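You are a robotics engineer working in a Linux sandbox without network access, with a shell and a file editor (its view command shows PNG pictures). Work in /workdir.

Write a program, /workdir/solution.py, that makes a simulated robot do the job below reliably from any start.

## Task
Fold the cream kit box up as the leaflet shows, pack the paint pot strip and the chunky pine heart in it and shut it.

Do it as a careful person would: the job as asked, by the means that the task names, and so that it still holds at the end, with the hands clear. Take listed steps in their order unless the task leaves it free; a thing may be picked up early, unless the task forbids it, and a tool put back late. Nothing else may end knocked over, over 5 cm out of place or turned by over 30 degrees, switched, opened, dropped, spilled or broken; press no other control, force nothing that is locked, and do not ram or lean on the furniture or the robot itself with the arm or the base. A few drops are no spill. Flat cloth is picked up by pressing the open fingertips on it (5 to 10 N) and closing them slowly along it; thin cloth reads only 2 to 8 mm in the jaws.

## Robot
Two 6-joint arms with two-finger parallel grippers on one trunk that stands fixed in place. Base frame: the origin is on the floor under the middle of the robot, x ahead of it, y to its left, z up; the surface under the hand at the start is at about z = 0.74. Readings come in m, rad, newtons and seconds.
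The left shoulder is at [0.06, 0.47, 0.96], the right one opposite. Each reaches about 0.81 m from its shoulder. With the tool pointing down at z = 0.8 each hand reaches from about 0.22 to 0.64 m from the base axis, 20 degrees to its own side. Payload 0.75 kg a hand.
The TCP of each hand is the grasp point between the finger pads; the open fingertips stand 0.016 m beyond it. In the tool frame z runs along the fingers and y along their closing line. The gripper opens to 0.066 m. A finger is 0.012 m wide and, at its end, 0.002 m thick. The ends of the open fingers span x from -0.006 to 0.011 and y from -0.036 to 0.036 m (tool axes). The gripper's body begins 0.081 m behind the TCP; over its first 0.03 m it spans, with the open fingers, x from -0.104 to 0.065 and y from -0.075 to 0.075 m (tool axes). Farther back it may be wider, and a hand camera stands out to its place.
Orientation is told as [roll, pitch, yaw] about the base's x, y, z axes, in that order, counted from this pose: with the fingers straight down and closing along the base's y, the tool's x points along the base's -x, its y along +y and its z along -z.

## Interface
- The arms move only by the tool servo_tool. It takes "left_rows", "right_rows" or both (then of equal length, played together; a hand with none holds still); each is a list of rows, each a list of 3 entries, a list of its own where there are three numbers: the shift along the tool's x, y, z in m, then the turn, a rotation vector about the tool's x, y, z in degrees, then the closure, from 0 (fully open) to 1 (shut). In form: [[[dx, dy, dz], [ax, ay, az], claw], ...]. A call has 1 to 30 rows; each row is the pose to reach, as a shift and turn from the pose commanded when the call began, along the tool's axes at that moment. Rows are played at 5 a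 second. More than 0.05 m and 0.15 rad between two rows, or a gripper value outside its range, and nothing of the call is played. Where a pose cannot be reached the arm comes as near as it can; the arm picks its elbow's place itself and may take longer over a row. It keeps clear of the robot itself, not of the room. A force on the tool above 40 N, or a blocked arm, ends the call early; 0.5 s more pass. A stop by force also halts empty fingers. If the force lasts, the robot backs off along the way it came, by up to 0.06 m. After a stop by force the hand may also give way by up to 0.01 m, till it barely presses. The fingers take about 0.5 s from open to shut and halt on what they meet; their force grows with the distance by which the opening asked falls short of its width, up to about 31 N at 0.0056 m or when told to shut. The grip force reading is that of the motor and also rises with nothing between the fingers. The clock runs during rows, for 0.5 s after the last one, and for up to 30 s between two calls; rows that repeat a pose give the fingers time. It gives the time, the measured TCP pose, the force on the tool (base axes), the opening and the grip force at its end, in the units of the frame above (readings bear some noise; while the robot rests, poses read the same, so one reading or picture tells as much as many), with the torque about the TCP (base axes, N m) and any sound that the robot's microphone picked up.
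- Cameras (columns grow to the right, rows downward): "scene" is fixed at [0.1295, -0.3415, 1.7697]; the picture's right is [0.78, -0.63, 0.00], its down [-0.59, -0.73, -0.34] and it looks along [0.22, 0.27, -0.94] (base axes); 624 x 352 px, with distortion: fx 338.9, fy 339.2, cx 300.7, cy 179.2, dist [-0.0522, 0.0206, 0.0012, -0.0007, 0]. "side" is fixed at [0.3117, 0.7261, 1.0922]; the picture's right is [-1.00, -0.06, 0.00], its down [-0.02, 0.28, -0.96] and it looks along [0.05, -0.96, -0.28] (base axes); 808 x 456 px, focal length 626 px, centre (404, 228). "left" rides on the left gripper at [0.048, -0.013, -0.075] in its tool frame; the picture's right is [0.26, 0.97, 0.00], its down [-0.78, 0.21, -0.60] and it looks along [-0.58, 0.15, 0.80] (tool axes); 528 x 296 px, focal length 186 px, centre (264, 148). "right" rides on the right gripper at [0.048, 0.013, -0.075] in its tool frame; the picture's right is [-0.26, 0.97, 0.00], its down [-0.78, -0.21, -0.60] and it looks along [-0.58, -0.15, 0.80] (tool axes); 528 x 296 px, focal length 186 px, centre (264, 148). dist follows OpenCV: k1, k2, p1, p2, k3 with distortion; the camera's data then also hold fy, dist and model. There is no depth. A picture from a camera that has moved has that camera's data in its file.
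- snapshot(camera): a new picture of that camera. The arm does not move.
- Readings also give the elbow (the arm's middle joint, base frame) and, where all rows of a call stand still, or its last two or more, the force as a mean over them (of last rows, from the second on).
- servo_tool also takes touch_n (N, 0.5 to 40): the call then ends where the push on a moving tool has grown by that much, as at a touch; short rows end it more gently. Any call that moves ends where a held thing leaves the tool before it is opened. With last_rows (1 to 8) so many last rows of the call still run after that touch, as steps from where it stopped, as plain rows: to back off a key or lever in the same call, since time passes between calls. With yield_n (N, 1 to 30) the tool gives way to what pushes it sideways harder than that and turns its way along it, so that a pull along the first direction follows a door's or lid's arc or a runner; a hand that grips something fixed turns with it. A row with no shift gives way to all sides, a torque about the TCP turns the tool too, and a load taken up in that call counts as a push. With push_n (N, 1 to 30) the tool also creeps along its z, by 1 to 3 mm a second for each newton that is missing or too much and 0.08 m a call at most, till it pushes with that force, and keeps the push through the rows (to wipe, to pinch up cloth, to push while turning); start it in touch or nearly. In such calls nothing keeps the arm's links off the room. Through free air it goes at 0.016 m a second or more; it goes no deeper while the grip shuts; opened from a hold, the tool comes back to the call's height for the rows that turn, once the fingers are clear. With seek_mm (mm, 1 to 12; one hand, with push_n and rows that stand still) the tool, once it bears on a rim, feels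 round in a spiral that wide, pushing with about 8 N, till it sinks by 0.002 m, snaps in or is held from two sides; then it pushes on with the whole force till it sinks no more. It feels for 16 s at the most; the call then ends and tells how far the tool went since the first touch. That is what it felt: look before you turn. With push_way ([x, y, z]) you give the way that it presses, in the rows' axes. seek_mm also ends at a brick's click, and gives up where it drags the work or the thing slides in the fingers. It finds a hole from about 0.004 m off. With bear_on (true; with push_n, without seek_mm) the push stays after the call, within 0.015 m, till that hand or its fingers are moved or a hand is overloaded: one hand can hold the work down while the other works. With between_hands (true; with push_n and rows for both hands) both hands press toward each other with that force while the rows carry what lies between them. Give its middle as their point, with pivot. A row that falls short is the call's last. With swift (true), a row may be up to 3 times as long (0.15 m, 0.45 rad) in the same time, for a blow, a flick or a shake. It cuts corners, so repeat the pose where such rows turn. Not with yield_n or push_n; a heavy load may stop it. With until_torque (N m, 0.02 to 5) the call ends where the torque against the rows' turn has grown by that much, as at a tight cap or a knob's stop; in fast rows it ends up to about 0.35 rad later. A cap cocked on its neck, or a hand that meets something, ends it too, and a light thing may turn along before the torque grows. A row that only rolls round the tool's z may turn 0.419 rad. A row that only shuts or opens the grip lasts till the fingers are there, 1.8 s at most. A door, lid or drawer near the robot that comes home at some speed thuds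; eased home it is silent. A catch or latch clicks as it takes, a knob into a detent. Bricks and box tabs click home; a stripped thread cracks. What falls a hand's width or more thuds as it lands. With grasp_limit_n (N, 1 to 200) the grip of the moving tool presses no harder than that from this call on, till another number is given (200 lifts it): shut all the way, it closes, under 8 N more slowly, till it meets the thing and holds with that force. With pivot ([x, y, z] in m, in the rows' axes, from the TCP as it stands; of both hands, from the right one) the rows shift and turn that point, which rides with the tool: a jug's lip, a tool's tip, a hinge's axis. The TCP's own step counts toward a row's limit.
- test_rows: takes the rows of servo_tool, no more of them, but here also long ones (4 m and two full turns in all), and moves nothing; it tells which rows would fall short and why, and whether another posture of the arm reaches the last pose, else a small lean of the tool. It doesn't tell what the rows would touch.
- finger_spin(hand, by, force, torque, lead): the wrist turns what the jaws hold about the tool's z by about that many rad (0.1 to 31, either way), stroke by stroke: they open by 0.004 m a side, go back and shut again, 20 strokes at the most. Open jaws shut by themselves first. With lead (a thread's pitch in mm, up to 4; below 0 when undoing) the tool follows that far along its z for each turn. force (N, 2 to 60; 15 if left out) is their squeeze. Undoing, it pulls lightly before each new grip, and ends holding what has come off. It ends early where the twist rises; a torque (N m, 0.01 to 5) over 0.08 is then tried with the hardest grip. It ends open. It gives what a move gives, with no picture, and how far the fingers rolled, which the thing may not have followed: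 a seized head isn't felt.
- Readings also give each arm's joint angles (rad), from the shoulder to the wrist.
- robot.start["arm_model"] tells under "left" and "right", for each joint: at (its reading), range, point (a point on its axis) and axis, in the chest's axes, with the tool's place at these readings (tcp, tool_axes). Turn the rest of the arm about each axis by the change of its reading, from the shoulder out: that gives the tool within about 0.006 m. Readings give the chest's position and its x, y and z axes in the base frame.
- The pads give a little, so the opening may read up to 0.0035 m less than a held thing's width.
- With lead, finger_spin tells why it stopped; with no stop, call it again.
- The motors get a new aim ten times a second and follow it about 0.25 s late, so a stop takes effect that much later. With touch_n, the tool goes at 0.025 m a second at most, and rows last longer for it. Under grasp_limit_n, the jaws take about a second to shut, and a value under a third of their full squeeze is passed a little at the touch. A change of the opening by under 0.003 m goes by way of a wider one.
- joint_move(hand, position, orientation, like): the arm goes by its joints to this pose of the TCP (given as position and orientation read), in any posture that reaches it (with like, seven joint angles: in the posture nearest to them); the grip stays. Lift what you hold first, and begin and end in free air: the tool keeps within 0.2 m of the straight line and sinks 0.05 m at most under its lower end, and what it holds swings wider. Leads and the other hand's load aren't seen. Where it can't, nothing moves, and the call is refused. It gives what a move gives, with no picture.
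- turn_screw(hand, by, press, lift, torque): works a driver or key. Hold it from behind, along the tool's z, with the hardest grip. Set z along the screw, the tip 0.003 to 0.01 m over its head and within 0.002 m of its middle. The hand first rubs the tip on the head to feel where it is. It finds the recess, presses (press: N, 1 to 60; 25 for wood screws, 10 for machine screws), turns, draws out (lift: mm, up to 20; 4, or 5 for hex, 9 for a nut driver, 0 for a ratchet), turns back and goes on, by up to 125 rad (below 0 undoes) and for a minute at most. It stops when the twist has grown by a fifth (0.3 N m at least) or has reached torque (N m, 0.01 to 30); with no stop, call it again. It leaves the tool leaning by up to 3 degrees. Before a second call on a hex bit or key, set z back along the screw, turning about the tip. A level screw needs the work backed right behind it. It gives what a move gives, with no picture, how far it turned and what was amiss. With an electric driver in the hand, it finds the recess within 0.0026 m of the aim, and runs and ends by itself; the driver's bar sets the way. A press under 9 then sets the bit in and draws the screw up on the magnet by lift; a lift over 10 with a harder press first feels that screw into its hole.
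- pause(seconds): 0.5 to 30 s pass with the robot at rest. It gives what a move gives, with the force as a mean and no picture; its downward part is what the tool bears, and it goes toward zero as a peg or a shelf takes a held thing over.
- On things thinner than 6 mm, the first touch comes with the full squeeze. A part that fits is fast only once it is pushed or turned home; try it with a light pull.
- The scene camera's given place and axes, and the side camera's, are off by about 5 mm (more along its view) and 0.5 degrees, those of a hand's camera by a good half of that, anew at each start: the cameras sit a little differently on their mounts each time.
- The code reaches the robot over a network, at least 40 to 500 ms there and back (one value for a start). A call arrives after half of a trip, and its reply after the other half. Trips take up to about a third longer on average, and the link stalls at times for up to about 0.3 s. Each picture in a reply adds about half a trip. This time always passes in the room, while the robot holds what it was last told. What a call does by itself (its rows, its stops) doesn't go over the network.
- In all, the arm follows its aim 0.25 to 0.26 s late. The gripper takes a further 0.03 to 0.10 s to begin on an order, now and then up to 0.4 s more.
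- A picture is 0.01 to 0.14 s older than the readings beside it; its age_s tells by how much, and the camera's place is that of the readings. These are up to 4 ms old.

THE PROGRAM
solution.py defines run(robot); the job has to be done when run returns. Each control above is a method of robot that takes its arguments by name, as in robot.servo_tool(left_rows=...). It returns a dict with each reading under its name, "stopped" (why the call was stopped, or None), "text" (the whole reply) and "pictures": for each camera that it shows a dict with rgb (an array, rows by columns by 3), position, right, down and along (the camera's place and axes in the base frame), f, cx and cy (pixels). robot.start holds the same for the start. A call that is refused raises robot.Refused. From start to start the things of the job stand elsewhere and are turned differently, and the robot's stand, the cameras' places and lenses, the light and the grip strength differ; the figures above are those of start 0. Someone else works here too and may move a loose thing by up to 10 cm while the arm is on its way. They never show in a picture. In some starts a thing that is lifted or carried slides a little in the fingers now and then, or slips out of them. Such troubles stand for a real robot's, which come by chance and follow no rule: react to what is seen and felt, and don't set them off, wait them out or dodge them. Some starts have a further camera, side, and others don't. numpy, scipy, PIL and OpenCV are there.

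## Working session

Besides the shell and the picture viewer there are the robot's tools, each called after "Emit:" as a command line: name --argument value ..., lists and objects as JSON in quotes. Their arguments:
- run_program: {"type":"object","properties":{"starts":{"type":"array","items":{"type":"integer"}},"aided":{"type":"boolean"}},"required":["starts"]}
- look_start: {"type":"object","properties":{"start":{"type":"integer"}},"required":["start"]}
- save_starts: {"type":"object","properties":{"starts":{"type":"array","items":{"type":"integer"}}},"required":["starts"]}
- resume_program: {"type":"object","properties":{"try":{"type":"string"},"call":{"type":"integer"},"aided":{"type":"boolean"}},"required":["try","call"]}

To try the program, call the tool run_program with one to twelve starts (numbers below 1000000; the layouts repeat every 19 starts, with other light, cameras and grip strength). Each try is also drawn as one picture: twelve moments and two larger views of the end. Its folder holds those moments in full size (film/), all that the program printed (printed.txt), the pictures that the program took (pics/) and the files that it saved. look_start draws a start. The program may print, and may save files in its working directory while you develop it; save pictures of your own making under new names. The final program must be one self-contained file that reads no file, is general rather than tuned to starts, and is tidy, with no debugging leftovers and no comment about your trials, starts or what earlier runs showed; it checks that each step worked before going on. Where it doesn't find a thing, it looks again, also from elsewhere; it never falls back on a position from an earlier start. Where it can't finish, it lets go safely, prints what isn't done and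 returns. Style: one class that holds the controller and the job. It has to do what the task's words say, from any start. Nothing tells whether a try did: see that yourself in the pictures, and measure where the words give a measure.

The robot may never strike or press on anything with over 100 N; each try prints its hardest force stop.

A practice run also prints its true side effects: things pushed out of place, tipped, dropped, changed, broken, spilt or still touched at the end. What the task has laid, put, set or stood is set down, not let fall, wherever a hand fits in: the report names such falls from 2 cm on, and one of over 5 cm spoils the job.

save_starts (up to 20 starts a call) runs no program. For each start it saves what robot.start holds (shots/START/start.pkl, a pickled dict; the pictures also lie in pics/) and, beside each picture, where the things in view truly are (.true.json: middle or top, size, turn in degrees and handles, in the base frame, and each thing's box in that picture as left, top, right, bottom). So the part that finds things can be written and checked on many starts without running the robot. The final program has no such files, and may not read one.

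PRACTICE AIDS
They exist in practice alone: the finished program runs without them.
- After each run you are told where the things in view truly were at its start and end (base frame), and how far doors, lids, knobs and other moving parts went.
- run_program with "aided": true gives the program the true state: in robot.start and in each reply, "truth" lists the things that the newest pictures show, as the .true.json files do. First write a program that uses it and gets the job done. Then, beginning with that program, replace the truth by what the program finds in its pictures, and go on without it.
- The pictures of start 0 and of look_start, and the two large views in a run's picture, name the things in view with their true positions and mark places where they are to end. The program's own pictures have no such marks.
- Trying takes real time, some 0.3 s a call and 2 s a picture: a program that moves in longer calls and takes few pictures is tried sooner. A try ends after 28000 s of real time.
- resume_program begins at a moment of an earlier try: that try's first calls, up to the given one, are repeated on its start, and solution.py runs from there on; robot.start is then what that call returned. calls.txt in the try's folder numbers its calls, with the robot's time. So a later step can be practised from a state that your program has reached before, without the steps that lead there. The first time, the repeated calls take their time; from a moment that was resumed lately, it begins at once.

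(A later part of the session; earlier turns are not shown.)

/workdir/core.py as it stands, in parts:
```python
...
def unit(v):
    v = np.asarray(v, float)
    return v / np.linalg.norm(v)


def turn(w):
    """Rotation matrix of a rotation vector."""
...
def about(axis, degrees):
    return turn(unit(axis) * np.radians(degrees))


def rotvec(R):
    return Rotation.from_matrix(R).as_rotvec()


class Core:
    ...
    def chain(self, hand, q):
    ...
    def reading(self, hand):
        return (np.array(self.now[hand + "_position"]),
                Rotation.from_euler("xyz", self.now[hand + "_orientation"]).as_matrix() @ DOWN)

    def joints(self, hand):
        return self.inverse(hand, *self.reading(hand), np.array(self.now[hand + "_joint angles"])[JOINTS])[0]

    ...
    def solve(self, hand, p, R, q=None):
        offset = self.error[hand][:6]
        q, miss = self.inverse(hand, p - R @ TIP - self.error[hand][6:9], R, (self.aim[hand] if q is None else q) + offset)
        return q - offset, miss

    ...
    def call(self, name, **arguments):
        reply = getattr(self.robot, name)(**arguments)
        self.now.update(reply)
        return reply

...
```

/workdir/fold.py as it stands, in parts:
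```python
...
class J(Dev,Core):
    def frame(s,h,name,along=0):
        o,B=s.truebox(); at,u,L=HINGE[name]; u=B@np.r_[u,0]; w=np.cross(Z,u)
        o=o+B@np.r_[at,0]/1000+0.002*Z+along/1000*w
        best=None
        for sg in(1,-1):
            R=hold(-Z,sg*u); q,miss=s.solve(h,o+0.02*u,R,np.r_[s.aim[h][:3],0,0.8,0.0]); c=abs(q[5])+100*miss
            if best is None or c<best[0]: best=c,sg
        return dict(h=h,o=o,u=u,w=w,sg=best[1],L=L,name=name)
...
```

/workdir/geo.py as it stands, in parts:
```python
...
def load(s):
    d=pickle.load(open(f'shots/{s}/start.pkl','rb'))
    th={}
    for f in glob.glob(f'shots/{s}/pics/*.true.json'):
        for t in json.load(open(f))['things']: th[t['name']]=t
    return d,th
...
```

View /workdir/v/a.png

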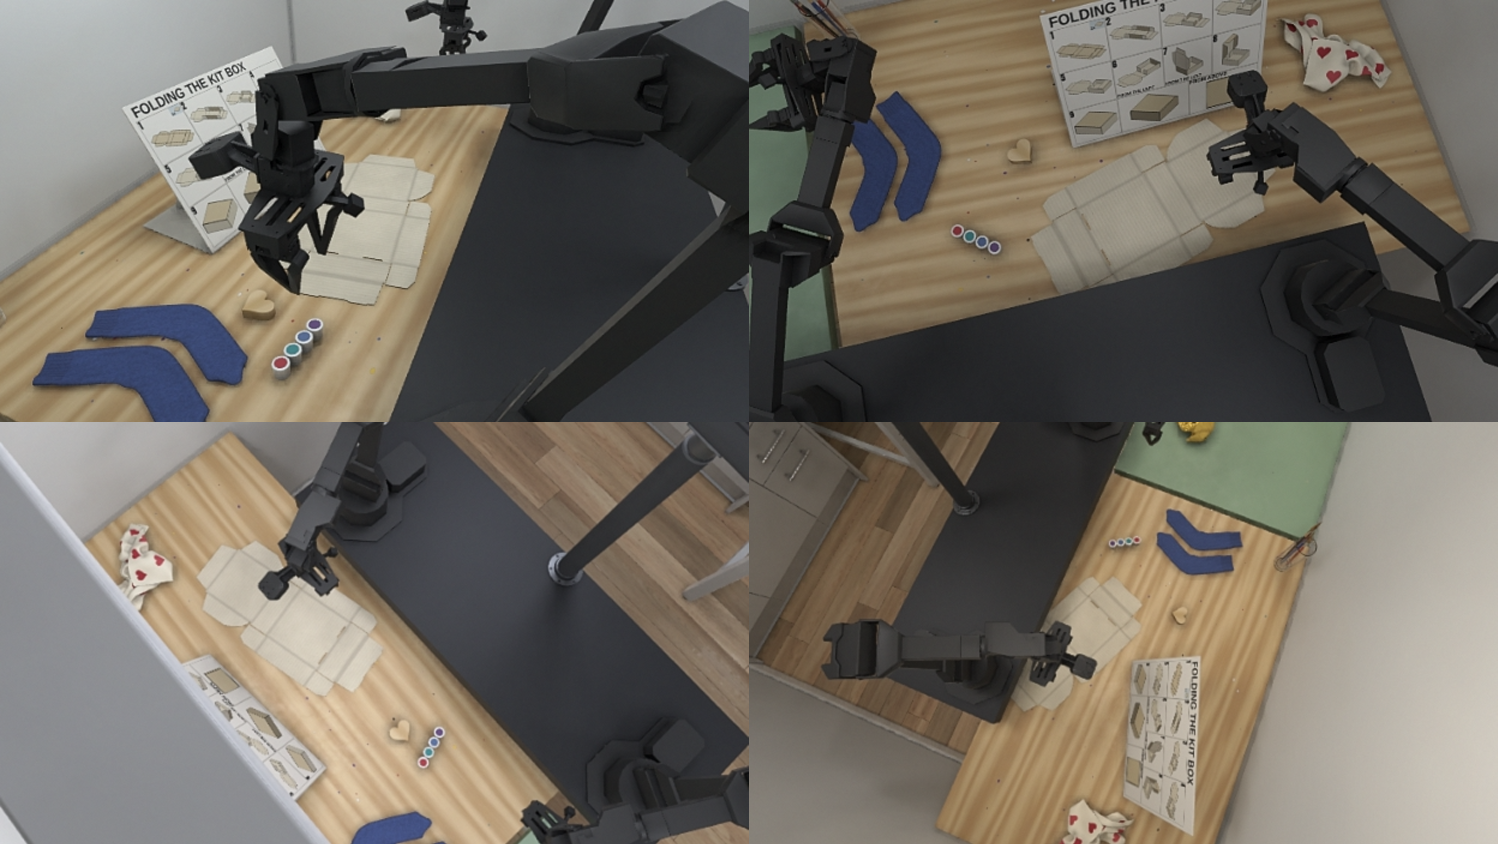

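```bash
cd /workdir && cat > see.py <<'E'
import cv2
from core import *

X, Y, Z = np.eye(3)
TABLE = 0.74
CARD = 0.002
# The blank in mm (x to the box's right, y toward its lid): parent panel, a point of the crease, the way
# from the crease into the panel, and the outline from one end of the crease to the other.
MIDDLE = {
    "floor": (None, (0, 0), (0, 1), [(76.2, -80.6), (76.2, 80.6)]),
    "front": ("floor", (0, -80.6), (0, -1), [(76, -80.6), (76, -133)]),
    "ridge": ("front", (0, -133), (0, -1), [(76, -133), (73, -138.9)]),
    "inner": ("ridge", (0, -138.9), (0, -1), [(73, -138.9), (70.5, -191), (61, -191), (61, -193), (25, -193), (25, -191)]),
    "back": ("floor", (0, 80.6), (0, 1), [(76, 80.6), (76, 133.1)]),
    "lid": ("back", (0, 133.1), (0, 1), [(76, 133.1), (72, 138), (72, 279), (72, 286.2)]),
    "flap": ("lid", (0, 286.2), (0, 1), [(68, 286.2), (57, 330)])}
PAIRED = {
    "side": ("floor", (76.2, 0), (1, 0), [(76.2, -77.4), (129, -77.4), (129, 77.4), (76.2, 77.4)]),
    "front ear": ("side", (103, -77.7), (0, -1), [(78, -77.7), (78, -136), (118, -136), (128, -116), (128, -77.7)]),
    "back ear": ("side", (103, 77.7), (0, 1), [(78, 77.7), (78, 136), (118, 136), (128, 116), (128, 77.7)]),
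    "wing": ("lid", (72, 210), (1, 0), [(72, 138), (84, 141), (100, 156), (111, 173), (117, 189), (117, 262), (72, 279)])}


def panels():
    """Every panel of the blank, in metres, with points along its cut edges and their outward normals."""
    found = {}
    for name, (parent, at, way, half) in MIDDLE.items():
        found[name] = parent, at, way, half + [(-x, y) for x, y in half[::-1]], 1
    for name, (parent, at, way, outline) in PAIRED.items():
        for hand, sign in (("right", 1), ("left", -1)):
            found[f"{hand} {name}"] = (parent if parent in MIDDLE else f"{hand} {parent}"), at, way, outline, sign
    for name, (parent, at, way, outline, sign) in found.items():
        outline = np.array(outline) * [sign, 1] / 1000
        spin = np.sign(cv2.contourArea(np.float32(outline * 1000), True))
        points, normals = [], []
        for a, b in zip(outline, np.roll(outline, -1, 0)):
            length = np.linalg.norm(b - a)
            for t in np.arange(0.003, length - 0.0025, 0.004):
                points.append([*(a + (b - a) * t / length), 0])
                normals.append([spin * (b - a)[1] / length, -spin * (b - a)[0] / length, 0])
        found[name] = dict(parent=parent, at=np.array([sign * at[0], at[1], 0]) / 1000, way=np.array([sign * way[0], way[1], 0.0]),
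                           outline=outline, points=np.array(points), normals=np.array(normals))
    return found


PANELS = panels()


def inside(outline, points):
    a, b = outline[None], np.roll(outline, -1, 0)[None]
    x, y = points[:, :1], points[:, 1:2]
    crossing = a[..., 0] + (y - a[..., 1]) * (b[..., 0] - a[..., 0]) / (b[..., 1] - a[..., 1] + 1e-12)
    return (((a[..., 1] > y) != (b[..., 1] > y)) & (x < crossing)).sum(1) % 2 == 1


def frames(box):
    """Turn and shift that take each panel from the flat drawing to the base frame."""
    placed = {"floor": (about(Z, box["yaw"]), np.array([box["x"], box["y"], TABLE + CARD / 2]))}
    for name, panel in PANELS.items():
        if panel["parent"]:
            R, t = placed[panel["parent"]]
            fold = about(np.cross(panel["way"], Z), box.get(name, 0))
            placed[name] = R @ fold, t + R @ (panel["at"] - fold @ panel["at"])
    return placed


class View:
    """A picture together with the place of its camera."""

    def __init__(self, picture):
        self.lens = picture
        self.rgb = picture["rgb"]
        self.log = np.log(self.rgb.astype(np.float32) + 8)
        self.at = np.array(picture["position"])
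        self.axes = Rotation.from_matrix(np.array([picture["right"], picture["down"], picture["along"]]).T).as_matrix()

    def project(self, points, nudge=np.zeros(6)):
        seen = (points - self.at - nudge[:3]) @ turn(nudge[3:]) @ self.axes
        depth = np.where(seen[..., 2] > 0.01, seen[..., 2], 1e-4)
        x, y = np.clip(seen[..., 0] / depth, -2.5, 2.5), np.clip(seen[..., 1] / depth, -2.5, 2.5)
        k1, k2, p1, p2, k3 = self.lens.get("dist", np.zeros(5))
        r = x * x + y * y
        swell = 1 + r * (k1 + r * (k2 + r * k3))
        x, y = x * swell + 2 * p1 * x * y + p2 * (r + 2 * x * x), y * swell + p1 * (r + 2 * y * y) + 2 * p2 * x * y
        return np.stack([self.lens["cx"] + self.lens["f"] * x, self.lens["cy"] + self.lens.get("fy", self.lens["f"]) * y], -1) - 0.5

    def sample(self, pixels):
        """Logarithm of the colour at these pixels; black beyond the picture."""
        pixels = np.float32(pixels)
        return cv2.remap(self.log, pixels[..., 0], pixels[..., 1], cv2.INTER_LINEAR, borderValue=(2, 2, 2))

    def nudge(self, by):
        self.at, self.axes = self.at + by[:3], turn(by[3:]) @ self.axes


class See:
    def match_blank(self, view, near=None):
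        """Lays the flat drawing over the table as the view shows it; gives the best place and its score."""
        cell = 0.004
        xs, ys = np.arange(-0.1, 1.0, cell), np.arange(-0.9, 0.7, cell)
        colour = view.sample(view.project(np.stack(np.broadcast_arrays(xs, ys[:, None], TABLE), -1)))
        pale, lit = colour[..., 2] - colour[..., 0], colour.mean(-1) > np.log(80)
        work = np.outer(abs(ys + 0.1) < 0.5, abs(xs - 0.4) < 0.2)
        if (lit & work).sum() < 500:
            return None, 0
        wood = np.percentile(pale[lit & work], 20)
        card = np.float32(np.where(lit, np.clip((pale - wood - 0.17) / 0.1, -1, 1), 0))
        best = None, 0
        for yaw in np.arange(0, 360, 3.0) if near is None else near["yaw"] + np.arange(-10, 11, 2.0):
            shape = np.zeros((185, 185), np.uint8)
            for panel in PANELS.values():
                cv2.fillPoly(shape, [np.int32(16 * (92 + panel["outline"] @ about(Z, yaw)[:2, :2].T / cell))], 1, shift=4)
            shape = cv2.morphologyEx(shape, cv2.MORPH_CLOSE, np.ones((3, 3)))
            rim = np.float32(shape) - cv2.blur(np.float32(shape), (9, 9))
            score = cv2.filter2D(card, -1, rim / abs(rim).sum(), borderType=cv2.BORDER_CONSTANT)
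            score *= work if near is None else np.hypot(xs - near["x"], ys[:, None] - near["y"]) < 0.07
            row, column = np.unravel_index(score.argmax(), score.shape)
            if score.max() > best[1]:
                best = dict(x=xs[column], y=ys[row], yaw=yaw), score.max()
        return best

    def rim_points(self, view, box):
        """Points on the box's edges that the view can see: panel, place on it, outward normal, and whether card lies behind."""
        placed = frames(box)
        names = np.concatenate([[name] * len(panel["points"]) for name, panel in PANELS.items()])
        normals = np.vstack([panel["normals"] for panel in PANELS.values()])
        points = np.vstack([panel["points"] + Z * CARD / 2 * np.sign((view.at - placed[name][1]) @ placed[name][0][:, 2])
                            for name, panel in PANELS.items()])
        on, off = self.placed(placed, names, points - 0.001 * normals), self.placed(placed, names, points + 0.004 * normals)
        hidden, backed = np.zeros((2, len(points)), bool)
        for name, (R, t) in placed.items():
            eye = (view.at - t) @ R
            for where, found, limit in ((on, hidden, 0.975), (off, backed, 50)):
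                ray = (where - view.at) @ R
                part = -eye[2] / (ray[:, 2] + 1e-12)
                found |= (names != name) & (part > 0) & (part < limit) & inside(PANELS[name]["outline"], eye + part[:, None] * ray)
        return names[~hidden], points[~hidden], normals[~hidden], backed[~hidden]

    def placed(self, placed, names, points):
        out = np.empty_like(points)
        for name, (R, t) in placed.items():
            out[names == name] = points[names == name] @ R.T + t
        return out

    def find_edges(self, view, box, reach):
        """Looks across each edge, up to reach pixels from where it is expected, for the step from card to wood."""
        names, points, normals, backed = self.rim_points(view, box)
        placed = frames(box)
        at, ahead, out = [view.project(self.placed(placed, names, points + 0.001 * way)) for way in (0, np.cross(Z, normals), normals)]
        along = (ahead - at) / (np.linalg.norm(ahead - at, axis=1, keepdims=True) + 1e-9)
        across = along[:, ::-1] * [-1, 1]
        across *= np.sign(((out - at) * across).sum(1, keepdims=True))
        steps = np.arange(-reach - 3, reach + 3.01, 0.5)
        line = np.mean([view.sample(at[:, None] + steps[:, None] * across[:, None] + k * along[:, None]) for k in (-1.2, 0, 1.2)], 0)
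        sums = np.cumsum(np.pad(line, ((0, 0), (1, 0), (0, 0))), 1)
        drop = (2 * sums[:, 4:-4] - sums[:, :-8] - sums[:, 8:]) / 4
        steps = steps[3:-4] + 0.25
        dark = cv2.blur(np.float32(line.mean(-1) < np.log(70)), (15, 1))[:, 3:-4] > 0.25
        strength = np.where(dark, 0, drop[..., 2] - drop[..., 0])
        rows, best = np.arange(len(at)), strength.argmax(1)
        good = (strength[rows, best] > 0.07) & ~backed
        near = abs(np.arange(len(steps)) - best[:, None]) <= 2
        best = np.clip(np.where(near, drop[..., self.CH], -1).argmax(1) if self.CH is not None else best, 1, len(steps) - 2)
        a, b, c = [(drop[..., self.CH] if self.CH is not None else strength)[rows, best + k] for k in (-1, 0, 1)]
        offset = steps[best] + 0.25 * np.clip((a - c) / np.minimum(a - 2 * b + c, -1e-6), -2, 2)
        good &= abs(offset) < reach
        self.expected = (~backed & ~dark[:, len(steps) // 2]).sum()
        return names[good], points[good], (at + offset[:, None] * across)[good], across[good]

    CH = 2

    def place_camera(self, view, box, reaches=(12, 8, 5, 3, 2)):
        """Moves the view's camera till the box's edges fit; gives the weight of the fit, or None if it is poor."""
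        for reach in reaches:
            names, points, pixels, across = self.find_edges(view, box, reach)
            if len(points) < 30:
                return None
            points = self.placed(frames(box), names, points)
            for _ in range(4):
                misses = [((view.project(points, by) - pixels) * across).sum(1) for by in np.vstack([np.zeros(6), 1e-5 * np.eye(6)])]
                miss, slopes = misses[0], (np.array(misses[1:]) - misses[0]).T / 1e-5
                weighted = slopes / (1 + (miss / max(0.4, reach / 5)) ** 2)[:, None]
                view.nudge(-np.linalg.solve(weighted.T @ slopes + reach * np.diag([3e3] * 3 + [1e2] * 3), weighted.T @ miss))
        self.fit = len(points), self.expected, np.median(abs(miss))
        return weighted.T @ slopes if (abs(miss) < 1).sum() > 0.6 * self.expected else None
E
cat > t5.py <<'E'
import pickle,time,sys
from see import *
np.set_printoptions(suppress=True,linewidth=200,precision=2)
S=See()
for s in (10,13,17,3):
    D=pickle.load(open(f'runs/021_start{s}/log.pkl','rb')); b=[t for t in D['start']['truth'] if t['name']=='cream kit box'][0]
    t=time.time(); box,sc=S.match_blank(View(D['log'][-1]['pic'])); print(s,b['centre'],b['yaw']%360,box,sc,round(time.time()-t,2))
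    out=[]
    for e in D['log']:
        if e['tag']!='cal': continue
        v=View(e['pic']); m,sc=S.match_blank(v,box)
        R=about(Z,box['yaw']-m['yaw']); v.at=R@(v.at-[m['x'],m['y'],0])+[box['x'],box['y'],0]; v.axes=R@v.axes
        H=S.place_camera(v,box); out.append(f"{sc:.2f} {S.fit[0]}/{S.fit[1]} {S.fit[2]:.2f}{'' if H is not None else ' BAD'}")
    print(' | '.join(out))
E
timeout 300 python3 t5.py
```

```text
10 [0.382, -0.011, 0.741] 188.0 {'x': np.float64(0.38000000000000045), 'y': np.float64(-0.011999999999999234), 'yaw': np.float64(189.0)} 0.42830205 0.69
0.47 260/261 0.25 | 0.36 182/183 0.22 | 0.29 201/203 0.19 | 0.30 174/173 0.13 | 0.21 182/183 0.17 | 0.24 197/196 0.26 | 0.36 215/214 0.18 | 0.44 221/224 0.19 | 0.34 176/177 0.22 | 0.29 265/265 0.23 | 0.38 240/244 0.17 | 0.36 266/284 0.20 | 0.21 157/155 0.14 | 0.28 133/133 0.18
13 [0.297, -0.171, 0.741] 196.0 {'x': np.float64(0.2960000000000004), 'y': np.float64(-0.17199999999999938), 'yaw': np.float64(195.0)} 0.44270414 0.66
0.36 209/215 0.27 | 0.22 151/153 0.21 | 0.22 136/136 0.24 | 0.18 147/145 0.16 | 0.18 174/180 0.23 | 0.17 145/148 0.38 | 0.24 179/182 0.17 | 0.23 109/110 0.26 | 0.32 149/152 0.19 | 0.19 84/84 0.12 | 0.30 198/203 0.20 | 0.27 185/187 0.18 | 0.15 67/78 0.22 | 0.19 90/90 0.25
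17 [0.37, -0.332, 0.741] 194.0 {'x': np.float64(0.37200000000000044), 'y': np.float64(-0.34399999999999953), 'yaw': np.float64(195.0)} 0.47308332 0.63
0.41 238/247 0.17 | 0.32 222/225 0.19 | 0.18 203/205 0.21 | 0.21 174/176 0.16 | 0.11 194/197 0.18 | 0.19 181/183 0.19 | 0.24 193/196 0.15 | 0.12 50/49 0.12 | 0.22 102/102 0.27 | 0.32 173/176 0.16 | 0.24 173/179 0.14 | 0.24 255/276 0.17 | 0.16 85/86 0.23 | 0.03 85/86 0.23 BAD
3 [0.311, -0.225, 0.741] 156.0 {'x': np.float64(0.3040000000000004), 'y': np.float64(-0.22399999999999942), 'yaw': np.float64(156.0)} 0.41125324 0.75
0.28 141/144 0.17 | 0.26 130/130 0.23 | 0.23 148/150 0.17 | 0.27 185/184 0.15 | 0.16 172/168 0.19 | 0.22 101/102 0.13 | 0.30 146/149 0.13 | 0.24 99/101 0.17 | 0.34 144/144 0.24 | 0.28 134/134 0.15 | 0.28 131/126 0.16 | 0.31 230/233 0.18 | 0.29 139/139 0.19 | 0.19 76/77 0.22
```

```bash
cd /workdir && cat > t6.py <<'E'
import pickle,time,sys,collections
from see import *
np.set_printoptions(suppress=True,linewidth=200,precision=2)
S=See(); V=[]
for s in (10,13,17,3):
    D=pickle.load(open(f'runs/021_start{s}/log.pkl','rb'))
    box,sc=S.match_blank(View(D['log'][-1]['pic']))
    for e in D['log']:
        if e['tag']!='cal': continue
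        v=View(e['pic']); m,sc=S.match_blank(v,box)
        R=about(Z,box['yaw']-m['yaw']); v.at=R@(v.at-[m['x'],m['y'],0])+[box['x'],box['y'],0]; v.axes=R@v.axes
        if S.place_camera(v,box) is not None: V.append((v,box))
for ch in (2,None):
    S.CH=ch; acc=collections.defaultdict(list); med=[]
    for v,box in V:
        S.place_camera(v,box,(2,2)); med.append(S.fit[2])
        names,pts,pix,acr=S.find_edges(v,box,2); F=frames(box)
        for n,p,u,a in zip(names,pts,pix,acr):
            P=PANELS[n]; i=np.argmin(np.linalg.norm(P['points'][:,:2]-p[:2],axis=1)); nr=P['normals'][i]; R,t=F[n]
            w=R@p+t; g=(v.project(w+R@nr*1e-3)-v.project(w))@a; r=(u-v.project(w))@a
            facing=(v.at-w)@(R@nr)>0
            sg=np.sign(p[0]) if abs(nr[0])>0.01 else 1
            acc[n.replace('left ','').replace('right ',''),round(nr[0]*sg,2)+0,round(nr[1],2)+0,facing].append((r/g,g,r))
    print(ch,np.mean(med))
    for k in sorted({k[:3] for k in acc}):
        print(k[0],k[1],k[2],[ (len(a),np.round(np.median(np.array(a)[np.array(a)[:,1]>0.6,0]),2).item()) for a in (acc[(*k,False)],acc[(*k,True)]) if len(a)>30])
E
timeout 300 python3 t6.py
```

```text
2 0.18761862257424933
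back 0.0 1.0 []
back ear 0.0 1.0 [(259, -0.03), (191, 0.01)]
back ear 0.89 0.45 [(221, -0.39), (35, -0.21)]
back ear 1.0 0.0 [(440, -0.61), (49, -0.3)]
flap 0.0 1.0 [(437, 0.06)]
flap 0.97 0.24 [(308, -0.5)]
front 0.0 -1.0 []
front ear 0.0 -1.0 [(255, 0.12), (214, 0.24)]
front ear 0.89 -0.45 [(206, 0.1), (37, -0.05)]
front ear 1.0 0.0 [(425, -0.45), (36, -0.63)]
inner 0.0 -1.0 [(765, -0.13), (252, -0.16)]
inner 1.0 -0.05 [(634, 0.17), (194, 0.16)]
lid 0.0 1.0 []
lid 0.77 0.63 []
lid 1.0 0.0 []
ridge 0.89 -0.45 [(41, -0.77)]
side 1.0 0.0 [(2129, 0.05), (154, 0.15)]
wing 0.24 -0.97 [(53, -0.37)]
wing 0.35 0.94 [(307, 0.39)]
wing 0.68 -0.73 [(123, 0.06), (136, -0.02)]
wing 0.84 -0.54 [(100, -0.41), (94, -0.66)]
wing 0.94 -0.35 [(79, -0.02), (57, -0.48)]
wing 1.0 0.0 [(647, 0.28), (44, 0.18)]
None 0.18198935466604746
back 0.0 1.0 []
back ear 0.0 1.0 [(259, 0.06), (191, 0.09)]
back ear 0.89 0.45 [(221, -0.4), (35, -0.26)]
back ear 1.0 0.0 [(441, -0.53), (50, -0.31)]
flap 0.0 1.0 [(436, 0.03)]
flap 0.97 0.24 [(308, -0.45)]
front 0.0 -1.0 []
front ear 0.0 -1.0 [(245, 0.11), (200, 0.23)]
front ear 0.89 -0.45 [(205, 0.12), (39, -0.07)]
front ear 1.0 0.0 [(423, -0.44), (36, -0.52)]
inner 0.0 -1.0 [(768, -0.12), (253, -0.15)]
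inner 1.0 -0.05 [(634, 0.19), (194, 0.23)]
lid 0.0 1.0 []
lid 0.77 0.63 []
lid 1.0 0.0 []
ridge 0.89 -0.45 [(43, -0.67)]
side 1.0 0.0 [(2130, 0.04), (151, 0.11)]
wing 0.24 -0.97 [(57, -0.09)]
wing 0.35 0.94 [(310, 0.38)]
wing 0.68 -0.73 [(123, 0.28), (136, 0.18)]
wing 0.84 -0.54 [(99, -0.24), (95, -0.45)]
wing 0.94 -0.35 [(79, 0.02), (57, -0.28)]
wing 1.0 0.0 [(651, 0.32), (44, 0.2)]
```

```bash
cd /workdir && python3 - <<'E'
s=open('see.py').read()
s=s.replace("[(78, -77.7), (78, -136), (118, -136), (128, -116), (128, -77.7)]","[(78, -77.7), (78, -136.1), (117.8, -136.1), (127.5, -116.6), (127.5, -77.7)]")
s=s.replace("[(78, 77.7), (78, 136), (118, 136), (128, 116), (128, 77.7)]","[(78, 77.7), (78, 136.1), (117.8, 136.1), (127.5, 116.6), (127.5, 77.7)]")
s=s.replace("[(68, 286.2), (57, 330)]","[(67.5, 286.2), (56.5, 330)]").replace("(111, 173), (117, 189), (117, 262), (72, 279)]","(110.6, 173), (117.3, 189), (117.3, 262.3), (72, 279.4)]")
s=s.replace("[(73, -138.9), (70.5, -191),","[(73.2, -138.9), (70.7, -191),")
s=s.replace("""        rows, best = np.arange(len(at)), strength.argmax(1)
        good = (strength[rows, best] > 0.07) & ~backed
        near = abs(np.arange(len(steps)) - best[:, None]) <= 2
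        best = np.clip(np.where(near, drop[..., self.CH], -1).argmax(1) if self.CH is not None else best, 1, len(steps) - 2)
        a, b, c = [(drop[..., self.CH] if self.CH is not None else strength)[rows, best + k] for k in (-1, 0, 1)]
""","""        best = np.clip(strength.argmax(1), 1, len(steps) - 2)
        a, b, c = [strength[np.arange(len(at)), best + k] for k in (-1, 0, 1)]
""").replace("        good &= abs(offset) < reach\n","        good = (b > 0.07) & ~backed & (abs(offset) < reach)\n").replace("    CH = 2\n\n","")
s=s.replace("import cv2\n","import cv2\nfrom scipy.optimize import least_squares\n")
s=s.replace("\n\ndef panels():","""# One open finger's outline in the tool frame: up the ridge, across the end and down the pad's edge.
FINGER = np.array([[12.27, 42.02, -4], [8.38, 32.78, 16], [-1.63, 32.64, 16], [-8.19, 34.28, -4]]) / 1000
# How far each reading may be off: six joints, the arm's stand, and the shift and turn of the camera on its mount.
DOUBT = np.r_[np.radians([1, 1, 1, 2, 3, 5]), [0.004] * 3, [0.003] * 3, [0.005] * 3]


def panels():""")
s+='''
    def camera(self, hand, q, error):
        p, R = self.chain(hand, q + error[:6])[:2]
        at, axes = self.mount[hand]
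        return p + error[6:9] + R @ (at + error[9:12]), R @ turn(error[12:]) @ axes

    def look(self, hand, picture=None):
        view = View(picture or self.call("snapshot", camera=hand)["pictures"][hand])
        p, R = self.reading(hand)
        self.mount.setdefault(hand, (R.T @ (view.at - p), R.T @ view.axes))
        view.q = self.joints(hand)
        view.at, view.axes = self.camera(hand, view.q, self.error[hand])
        return view

    def find_fingers(self, hand, view):
        """Tells how the camera sits on its mount from where the open fingers show: shift and turn, and their weight."""
        view = View(view.lens)
        view.at, view.axes = self.mount[hand]
        grey, by = view.rgb.astype(np.float32).mean(2), np.zeros(6)
        ends = np.array([finger[k:k + 2] for finger in (FINGER, FINGER[::-1] * [1, -1, 1]) for k in range(3)])
        points = (ends[:, :1] + np.linspace(0.15, 0.85, 10)[:, None] * (ends[:, 1:] - ends[:, :1])).reshape(-1, 3)
        prior = np.diag(1 / DOUBT[9:] ** 2)
        for reach in (16, 10, 6, 3, 2, 2):
            along = np.repeat(view.project(ends[:, 1], by) - view.project(ends[:, 0], by), 10, 0)
            across = along[:, ::-1] * [-1, 1] / np.linalg.norm(along, axis=1, keepdims=True)
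            at, steps = view.project(points, by), np.arange(-reach - 2, reach + 2.01, 0.25)
            across *= np.sign(across[15] @ (at[15] - at[5] / 2 - at[25] / 2))
            line = np.float32(at[:, None] + steps[:, None] * across[:, None])
            line = cv2.remap(grey, line[..., 0], line[..., 1], cv2.INTER_LINEAR)
            rise = np.maximum(line[:, 4:] - line[:, :-4], 0) * (line[:, :-4] < 90)
            rise *= abs(np.arange(rise.shape[1]) - rise.argmax(1)[:, None]) <= 6
            pixels = at + across * (rise @ steps[2:-2] / (rise.sum(1) + 1e-9))[:, None]
            for _ in range(3):
                misses = [((view.project(points, by + d) - pixels) * across).sum(1) for d in np.vstack([np.zeros(6), 1e-5 * np.eye(6)])]
                miss, slopes = misses[0], (np.array(misses[1:]) - misses[0]).T / 1e-5
                weighted = slopes * ((rise.max(1) > 15) / (0.4 + (miss / max(0.8, reach / 3)) ** 2))[:, None]
                by = by - np.linalg.solve(weighted.T @ slopes + prior, weighted.T @ miss + prior @ by)
        self.fit = np.median(abs(miss))
        return by, weighted.T @ slopes + prior

    def sight(self, hand, view):
        """Finds the flat blank in a hand's view, and keeps where that puts the camera as seen from the blank."""
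        seen, score = self.match_blank(view, self.box)
        if score < 0.08:
            return False
        R = about(Z, self.box["yaw"] - seen["yaw"])
        view.at, view.axes = R @ (view.at - [seen["x"], seen["y"], 0]) + [self.box["x"], self.box["y"], 0], R @ view.axes
        weight = self.place_camera(view, self.box)
        if weight is None:
            return False
        R, t = frames(self.box)["floor"]
        spread = np.linalg.inv(weight + np.eye(6)) + np.diag([0.0003] * 3 + [0.001] * 3) ** 2
        self.sights.append((hand, view.q, R.T @ (view.at - t), R.T @ view.axes, np.linalg.cholesky(np.linalg.inv(spread)).T))
        return True

    def calibrate(self):
        """Fits the errors of both arms, and the blank's place, to all sights of the blank and of the fingers."""
        def misses(guess):
            error = dict(zip(HANDS, guess[:30].reshape(2, 15) * DOUBT))
            R, t = about(Z, guess[32]), np.r_[guess[30:32] / 100, TABLE + CARD / 2]
            out = [guess[:30]]
            for hand, q, at, axes, weight in self.sights:
                p, facing = self.camera(hand, q, error[hand])
                out.append(weight @ np.r_[p - t - R @ at, rotvec(facing @ (R @ axes).T)])
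            for hand, (by, weight) in self.fingers.items():
                out.append(np.linalg.cholesky(weight).T @ (error[hand][9:] - by))
            return np.concatenate(out)

        guess = np.r_[self.error["left"] / DOUBT, self.error["right"] / DOUBT, 100 * self.box["x"], 100 * self.box["y"], self.box["yaw"]]
        fit = least_squares(misses, guess, loss="soft_l1", f_scale=2.5, max_nfev=12)
        self.error = dict(zip(HANDS, fit.x[:30].reshape(2, 15) * DOUBT))
        self.box.update(x=fit.x[30] / 100, y=fit.x[31] / 100, yaw=fit.x[32])
        self.fit = fit.fun, np.sqrt(np.diag(np.linalg.inv(fit.jac.T @ fit.jac)))
'''
open('see.py','w').write(s)
E
cat > t7.py <<'E'
import pickle,time,sys,types
from see import *
np.set_printoptions(suppress=True,linewidth=200,precision=2)
class T(See,Core): pass
for s in (10,13,17,3):
    D=pickle.load(open(f'runs/021_start{s}/log.pkl','rb')); b=[t for t in D['start']['truth'] if t['name']=='cream kit box'][0]
    S=T(types.SimpleNamespace(start=D['start'])); S.mount={}; S.sights=[]; S.fingers={}
    S.box,sc=S.match_blank(View(D['log'][-1]['pic']))
    for e in D['log']:
        if e['tag']!='cal': continue
        S.now.update(e['now']); h=e['cam']; v=S.look(h,e['pic'])
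        if h not in S.fingers: S.fingers[h]=S.find_fingers(h,v); print(h,'fingers',S.fingers[h][0]*[1e3,1e3,1e3,57,57,57],round(S.fit,2))
        S.sight(h,v)
    t=time.time(); S.calibrate(); r,sd=S.fit
    print(s,b['centre'],b['yaw']%360,np.array(list(S.box.values()))*[1000,1000,1],sd[30:]*[10,10,1],len(S.sights),'rms',r[30:-12].std().round(2),abs(r).max().round(1),r[-12:],round(time.time()-t,1))
    for h in HANDS: print(h,S.error[h]*np.r_[[57.3]*6,[1000]*6,[57.3]*3])
    if s==10: pickle.dump((S.error,S.mount),open('err10.pkl','wb'))
E
timeout 300 python3 t7.py
```

```text
right fingers [-1.05 -2.61  5.97 -0.08  0.07  0.24] 0.1
left fingers [ 0.93 -0.6   4.56  0.1   0.07 -0.17] 0.09
10 [0.382, -0.011, 0.741] 188.0 [384.95 -12.71 188.38] [3.03 3.46 0.33] 14 rms 3.41 27.9 [  0.4   10.52 -27.93   2.45  -0.14  -1.47  -4.41  -1.49 -20.32  -1.74  -0.16   1.03] 0.6
left [ 0.2   0.03  0.04  1.82 -2.48  0.98 -1.03 -0.06 -0.52  1.66 -0.85  1.1   0.01  0.02 -0.  ]
right [ 0.21  0.39 -0.01 -0.25 -1.88 -5.07  0.24  0.17 -1.12  0.23 -1.98  1.25  0.04  0.03  0.01]
right fingers [ 3.03 -0.29  2.47 -0.06  0.02  0.14] 0.19
left fingers [ 2.24  1.61 -0.61 -0.01  0.04 -0.04] 0.15
13 [0.297, -0.171, 0.741] 196.0 [ 301.56 -169.75  195.98] [3.18 3.21 0.33] 14 rms 1.55 4.9 [ 0.96 -0.03 -3.13  1.41  0.34 -0.65  1.07 -0.06 -1.52 -0.46  0.22  0.08] 0.6
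left [-0.   -0.19 -0.15 -1.03  0.6   1.46  1.26 -0.54  0.7   2.31  1.5  -0.94 -0.07  0.1  -0.03]
right [ 0.51 -0.06  0.34 -0.66 -3.02 -1.2  -2.13  0.19  1.19  3.17 -0.22  1.82  0.05  0.11  0.03]
right fingers [-2.03 -3.04  2.11  0.01  0.    0.08] 0.18
left fingers [-3.52 -0.08  3.79 -0.05 -0.04  0.16] 0.16
17 [0.37, -0.332, 0.741] 194.0 [ 368.66 -329.98  194.09] [3.62 3.42 0.35] 13 rms 2.0 14.7 [  0.26   0.39  -5.8    0.31  -0.34  -0.33   0.42  -0.22 -14.73   1.15   0.15  -0.93] 0.5
left [ 0.97  0.18  0.1  -2.52 -0.77  1.1  -1.94 -0.21 -0.51 -2.87 -0.29  1.11 -0.03 -0.    0.02]
right [-0.99  0.19 -0.3   4.22  1.43 -2.21  2.47 -2.    0.23 -1.61 -3.07  1.11  0.   -0.09  0.02]
right fingers [ 1.25  0.47  0.68 -0.12  0.01  0.2 ] 0.12
left fingers [ 1.83  0.57 -1.02  0.01  0.05  0.03] 0.12
3 [0.311, -0.225, 0.741] 156.0 [ 315.76 -224.48  156.17] [3.29 3.24 0.33] 14 rms 1.47 4.6 [ 3.3   0.05 -0.56  1.18  0.43 -0.79  1.8   0.08 -4.64 -0.52  1.02 -0.28] 0.5
left [-0.15  0.3   0.2  -1.13 -0.75  0.61  0.03 -1.4   0.92  1.79  0.25 -2.08 -0.13  0.33 -0.02]
right [ 0.25 -0.11  0.61 -1.09 -3.02  1.26 -1.8   1.47  2.23  1.38  0.42  0.48 -0.07  0.13  0.07]
```

```bash
cd /workdir && python3 - <<'E'
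s=open('see.py').read()
a=s.index("        fit = least_squares(misses"); 
s=s[:a]+'''        for limit in (1e3, 1e3, 6, 3, 3):
            miss = misses(guess)
            slopes = np.array([misses(guess + by) - miss for by in 1e-4 * np.eye(len(guess))]).T / 1e-4
            weighted = slopes / (1 + (miss / limit) ** 2)[:, None]
            guess -= np.linalg.solve(weighted.T @ slopes, weighted.T @ miss)
        self.error = dict(zip(HANDS, guess[:30].reshape(2, 15) * DOUBT))
        self.box.update(x=guess[30] / 100, y=guess[31] / 100, yaw=guess[32])
        self.fit = miss, np.sqrt(np.diag(np.linalg.inv(weighted.T @ slopes)))
'''
s=s.replace("from scipy.optimize import least_squares\n","")
open('see.py','w').write(s)
E
timeout 300 python3 t7.py
```

```text
right fingers [-1.05 -2.61  5.97 -0.08  0.07  0.24] 0.1
left fingers [ 0.93 -0.6   4.56  0.1   0.07 -0.17] 0.09
10 [0.382, -0.011, 0.741] 188.0 [392.58 -12.18 187.88] [2.91 3.43 0.32] 14 rms 1.59 6.2 [ 0.8  -0.04 -0.42  0.65  0.38  0.24  0.55  0.03 -0.12 -1.11  0.7  -0.64] 0.4
left [-0.6  -0.22  0.2   1.77 -2.78 -0.57  0.25 -0.6   1.12  0.67 -1.13  4.54 -0.18  0.25 -0.28]
right [-0.49  0.57 -0.6  -0.3  -1.76 -5.1  -0.25  0.6   1.92 -1.13 -2.36  5.87  0.07  0.17  0.28]
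right fingers [ 3.03 -0.29  2.47 -0.06  0.02  0.14] 0.19
left fingers [ 2.24  1.61 -0.61 -0.01  0.04 -0.04] 0.15
13 [0.297, -0.171, 0.741] 196.0 [ 303.07 -169.19  196.15] [3.1  3.19 0.32] 14 rms 1.47 4.8 [ 0.71  0.02 -0.97  0.64  0.45  0.32  0.68 -0.14 -1.67 -0.31  0.61 -0.27] 0.3
left [-0.17  0.2  -0.36 -1.    0.46  1.39  1.03 -0.25  3.95  2.13  1.39 -1.02 -0.1   0.2  -0.08]
right [ 0.56  0.37  0.16 -0.64 -3.14 -1.46 -1.03  0.25  3.63  2.94  0.01  2.26  0.1   0.14  0.2 ]
right fingers [-2.03 -3.04  2.11  0.01  0.    0.08] 0.18
left fingers [-3.52 -0.08  3.79 -0.05 -0.04  0.16] 0.16
17 [0.37, -0.332, 0.741] 194.0 [ 367.56 -331.4   193.19] [3.48 3.35 0.33] 13 rms 1.34 4.3 [ 0.76  0.17 -0.63 -0.51 -0.57 -0.4   0.27  0.05 -0.32 -0.42  0.55 -0.58] 0.3
left [ 1.05 -0.05  0.23 -2.96 -0.78  0.33 -1.5  -1.15  1.15 -3.7  -0.42  3.71 -0.23  0.1   0.07]
right [-1.91  0.07  0.2   4.21  1.08 -2.3   1.5   1.15  2.61 -1.73 -3.34  2.06 -0.15 -0.15  0.01]
right fingers [ 1.25  0.47  0.68 -0.12  0.01  0.2 ] 0.12
left fingers [ 1.83  0.57 -1.02  0.01  0.05  0.03] 0.12
3 [0.311, -0.225, 0.741] 156.0 [ 316.73 -224.18  156.22] [3.22 3.22 0.32] 14 rms 1.42 4.3 [ 0.35 -0.   -0.56  0.3   0.47 -0.06  1.34  0.05 -0.96 -0.54  1.84 -0.55] 0.3
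left [-0.3   0.33  0.52 -1.02 -1.08  0.46  0.14 -1.61  4.16  1.24  0.19 -1.51 -0.17  0.56 -0.06]
right [ 0.29 -0.1   0.72 -1.05 -3.09  1.11 -0.14  1.61  2.74  1.14  0.52  0.49 -0.08  0.13  0.19]
```

```bash
cd /workdir && cat > t8.py <<'E'
import pickle,time,sys,types
from see import *
np.set_printoptions(suppress=True,linewidth=200,precision=2)
class T(See,Core): pass
A=[]
for run in ['021_start10','021_start13','021_start17','021_start3','003_start9','003_start10']:
    D=pickle.load(open(f'runs/{run}/log.pkl','rb')); b=[t for t in D['start']['truth'] if t['name']=='cream kit box'][0]
    S=T(types.SimpleNamespace(start=D['start'])); S.mount={}; S.sights=[]; S.fingers={}
    S.box=dict(x=b['centre'][0],y=b['centre'][1],yaw=b['yaw']); 
    for h in HANDS: v=S.look(h,D['start']['pictures'][h]); S.fingers[h]=S.find_fingers(h,v)
    prev={h:S.joints(h) for h in HANDS}; S.dirs=[]
    for e in D['log']:
        if e['cam'] not in HANDS: continue
        S.now.update(e.get('now') or e['state']); h=e['cam']; v=S.look(h,e['pic'])
        if e['tag']!='survey' and S.sight(h,v): S.dirs.append((np.sign(v.q-prev[h]),S.sag(h,v.q)/SAG))
        prev[h]=v.q
    S.robot=None; S.now=None; A.append(S); print(run,len(S.sights))
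pickle.dump([S.__dict__ for S in A],open('cal.pkl','wb'))
E
timeout 500 python3 t8.py
cat > t9.py <<'E'
import pickle
from see import *
np.set_printoptions(suppress=True,linewidth=200,precision=2)
class T(See,Core): pass
A=[]
for d in pickle.load(open('cal.pkl','rb')):
    S=T.__new__(T); S.__dict__.update(d); A.append(S)
def fit(S,h,free):
    sd=np.r_[DOUBT,np.radians([.5]*6),np.radians([.5]*6),np.radians([.5]*6),[0.003]*9,np.radians([.5,.5]),0.0004,0.0004,0.005]
    m=np.zeros(len(sd)); m[:6]=m[9:15]=m[-3:]=1
    for k in free: m[{'base':slice(6,9),'flex':slice(15,21),'lashg':slice(21,27),'lashd':slice(27,33),'len':slice(33,42),'tilt':slice(42,44)}[k]]=1
    ix=np.flatnonzero(m)
    def res(y):
        x=np.zeros(len(sd)); x[ix]=y*sd[ix]; out=[y,np.linalg.cholesky(S.fingers[h][1]).T@(x[9:15]-S.fingers[h][0])]
        R=about(Z,S.box['yaw']+np.degrees(x[-1])); t=np.array([S.box['x']+x[-3],S.box['y']+x[-2],0.741])
        for (hh,q,at,axes,W),(dr,g) in zip(S.sights,S.dirs):
            if hh!=h: continue
            e=x[:15].copy(); e[:6]+=x[15:21]*g+x[21:27]*np.tanh(g/0.05)+x[27:33]*dr
            p,F=S.camera(h,q,e); _,Rt,P,Ax=S.chain(h,q)
            if 'len' in free: p=p+x[33]*unit(P[2]-P[1])+x[34]*unit(P[4]-P[2])+Rt@x[35:38]
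            Tl=turn([x[42],x[43],0]); p=P[0]+Tl@(p-P[0]); F=Tl@F
            out.append(W@np.r_[p-t-R@at,rotvec(F@(R@axes).T)])
        return np.concatenate(out)
    y=np.zeros(len(ix))
    for it in range(3):
        r=res(y); Jm=np.array([res(y+d)-r for d in 1e-4*np.eye(len(y))]).T/1e-4; y-=np.linalg.solve(Jm.T@Jm,Jm.T@r)
    x=np.zeros(len(sd)); x[ix]=y*sd[ix]; r=res(y); return np.sqrt((r**2).mean()),x
for free in [(),('base',),('flex',),('base','flex'),('base','lashg'),('base','lashd'),('base','len'),('base','tilt'),('flex','lashg'),('base','flex','lashg','lashd','len','tilt')]:
    F=[fit(S,h,free) for S in A for h in HANDS]; print(free,np.array([f[0] for f in F]))
    if len(free)>3 or free==('flex','lashg'):
        for f in F[-4:]: x=f[1]; print('  base',x[6:9]*1e3,'flex',np.degrees(x[15:21]),'lg',np.degrees(x[21:27]),'ld',np.degrees(x[27:33]),'len',x[33:38]*1e3,np.degrees(x[42:44]))
E
timeout 500 python3 t9.py
```

```text
021_start10 14
021_start13 14
021_start17 12
021_start3 14
003_start9 43
003_start10 44
() [1.86 1.2  1.47 1.25 1.24 1.44 1.56 1.02 1.37 1.22 1.8  1.75]
('base',) [1.49 0.92 1.4  0.87 1.09 1.05 1.45 0.78 1.29 1.15 1.23 1.61]
('flex',) [1.73 1.06 1.37 1.13 1.15 1.1  1.47 0.94 1.27 1.11 1.66 1.66]
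('base', 'flex') [1.3  0.84 1.31 0.81 1.02 0.87 1.37 0.71 1.24 1.06 1.18 1.57]
('base', 'lashg') [1.41 0.86 1.33 0.82 1.02 0.99 1.38 0.71 1.25 1.07 1.18 1.57]
('base', 'lashd') [1.2  0.75 1.21 0.64 0.95 0.63 1.22 0.73 1.23 1.13 1.17 1.57]
('base', 'len') [1.24 0.78 1.13 0.7  0.98 0.86 1.16 0.68 1.05 0.96 1.05 1.41]
('base', 'tilt') [1.43 0.89 1.37 0.83 1.04 0.8  1.41 0.75 1.25 1.08 1.22 1.54]
('flex', 'lashg') [1.64 1.01 1.32 1.08 1.09 1.05 1.41 0.88 1.24 1.09 1.63 1.63]
  base [0. 0. 0.] flex [ 0.    0.04  0.13  0.69 -0.39  0.  ] lg [ 0.   -0.17  0.09 -0.05  0.05  0.01] ld [0. 0. 0. 0. 0. 0.] len [0. 0. 0. 0. 0.] [0. 0.]
  base [0. 0. 0.] flex [ 0.   -0.05 -0.    0.33 -0.03 -0.  ] lg [ 0.    0.14 -0.12  0.04  0.04 -0.01] ld [0. 0. 0. 0. 0. 0.] len [0. 0. 0. 0. 0.] [0. 0.]
  base [0. 0. 0.] flex [ 0.    0.08  0.12  0.4  -0.32  0.  ] lg [ 0.   -0.27  0.09  0.01  0.09  0.03] ld [0. 0. 0. 0. 0. 0.] len [0. 0. 0. 0. 0.] [0. 0.]
  base [0. 0. 0.] flex [ 0.    0.05  0.15  0.11  0.11 -0.  ] lg [ 0.   -0.1  -0.01  0.    0.   -0.02] ld [0. 0. 0. 0. 0. 0.] len [0. 0. 0. 0. 0.] [0. 0.]
('base', 'flex', 'lashg', 'lashd', 'len', 'tilt') [0.93 0.6  0.95 0.45 0.72 0.44 0.87 0.49 0.97 0.83 0.95 1.28]
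  base [3.1  0.66 0.16] flex [ 0.    0.   -0.02  0.09 -0.11  0.  ] lg [ 0.    0.    0.12  0.01 -0.01  0.  ] ld [ 0.    0.01  0.01 -0.01  0.02  0.04] len [-0.81 -0.25  1.4  -0.78 -2.24] [-0.24 -0.14]
  base [-1.71  4.66  0.91] flex [ 0.   -0.02 -0.15  0.17  0.11  0.  ] lg [ 0.    0.03 -0.01  0.06  0.02  0.  ] ld [ 0.01  0.01 -0.01  0.02  0.01 -0.03] len [-1.4   0.06  1.52  0.54 -1.41] [-0.17  0.37]
  base [-8.81  1.94  1.7 ] flex [ 0.   -0.05 -0.02  0.17  0.3   0.  ] lg [ 0.    0.17 -0.09  0.01  0.02  0.01] ld [ 0.01  0.02  0.02 -0.01 -0.   -0.01] len [ 0.71 -2.15  1.12 -0.49 -0.91] [-0.08  0.14]
  base [-1.63  1.84  2.82] flex [ 0.    0.02 -0.11  0.14  0.47 -0.  ] lg [ 0.    0.04  0.04 -0.01  0.06 -0.01] ld [ 0.   -0.   -0.   -0.01 -0.01 -0.01] len [-3.23 -1.65  1.3   0.42 -0.24] [-0.14 -0.28]
```

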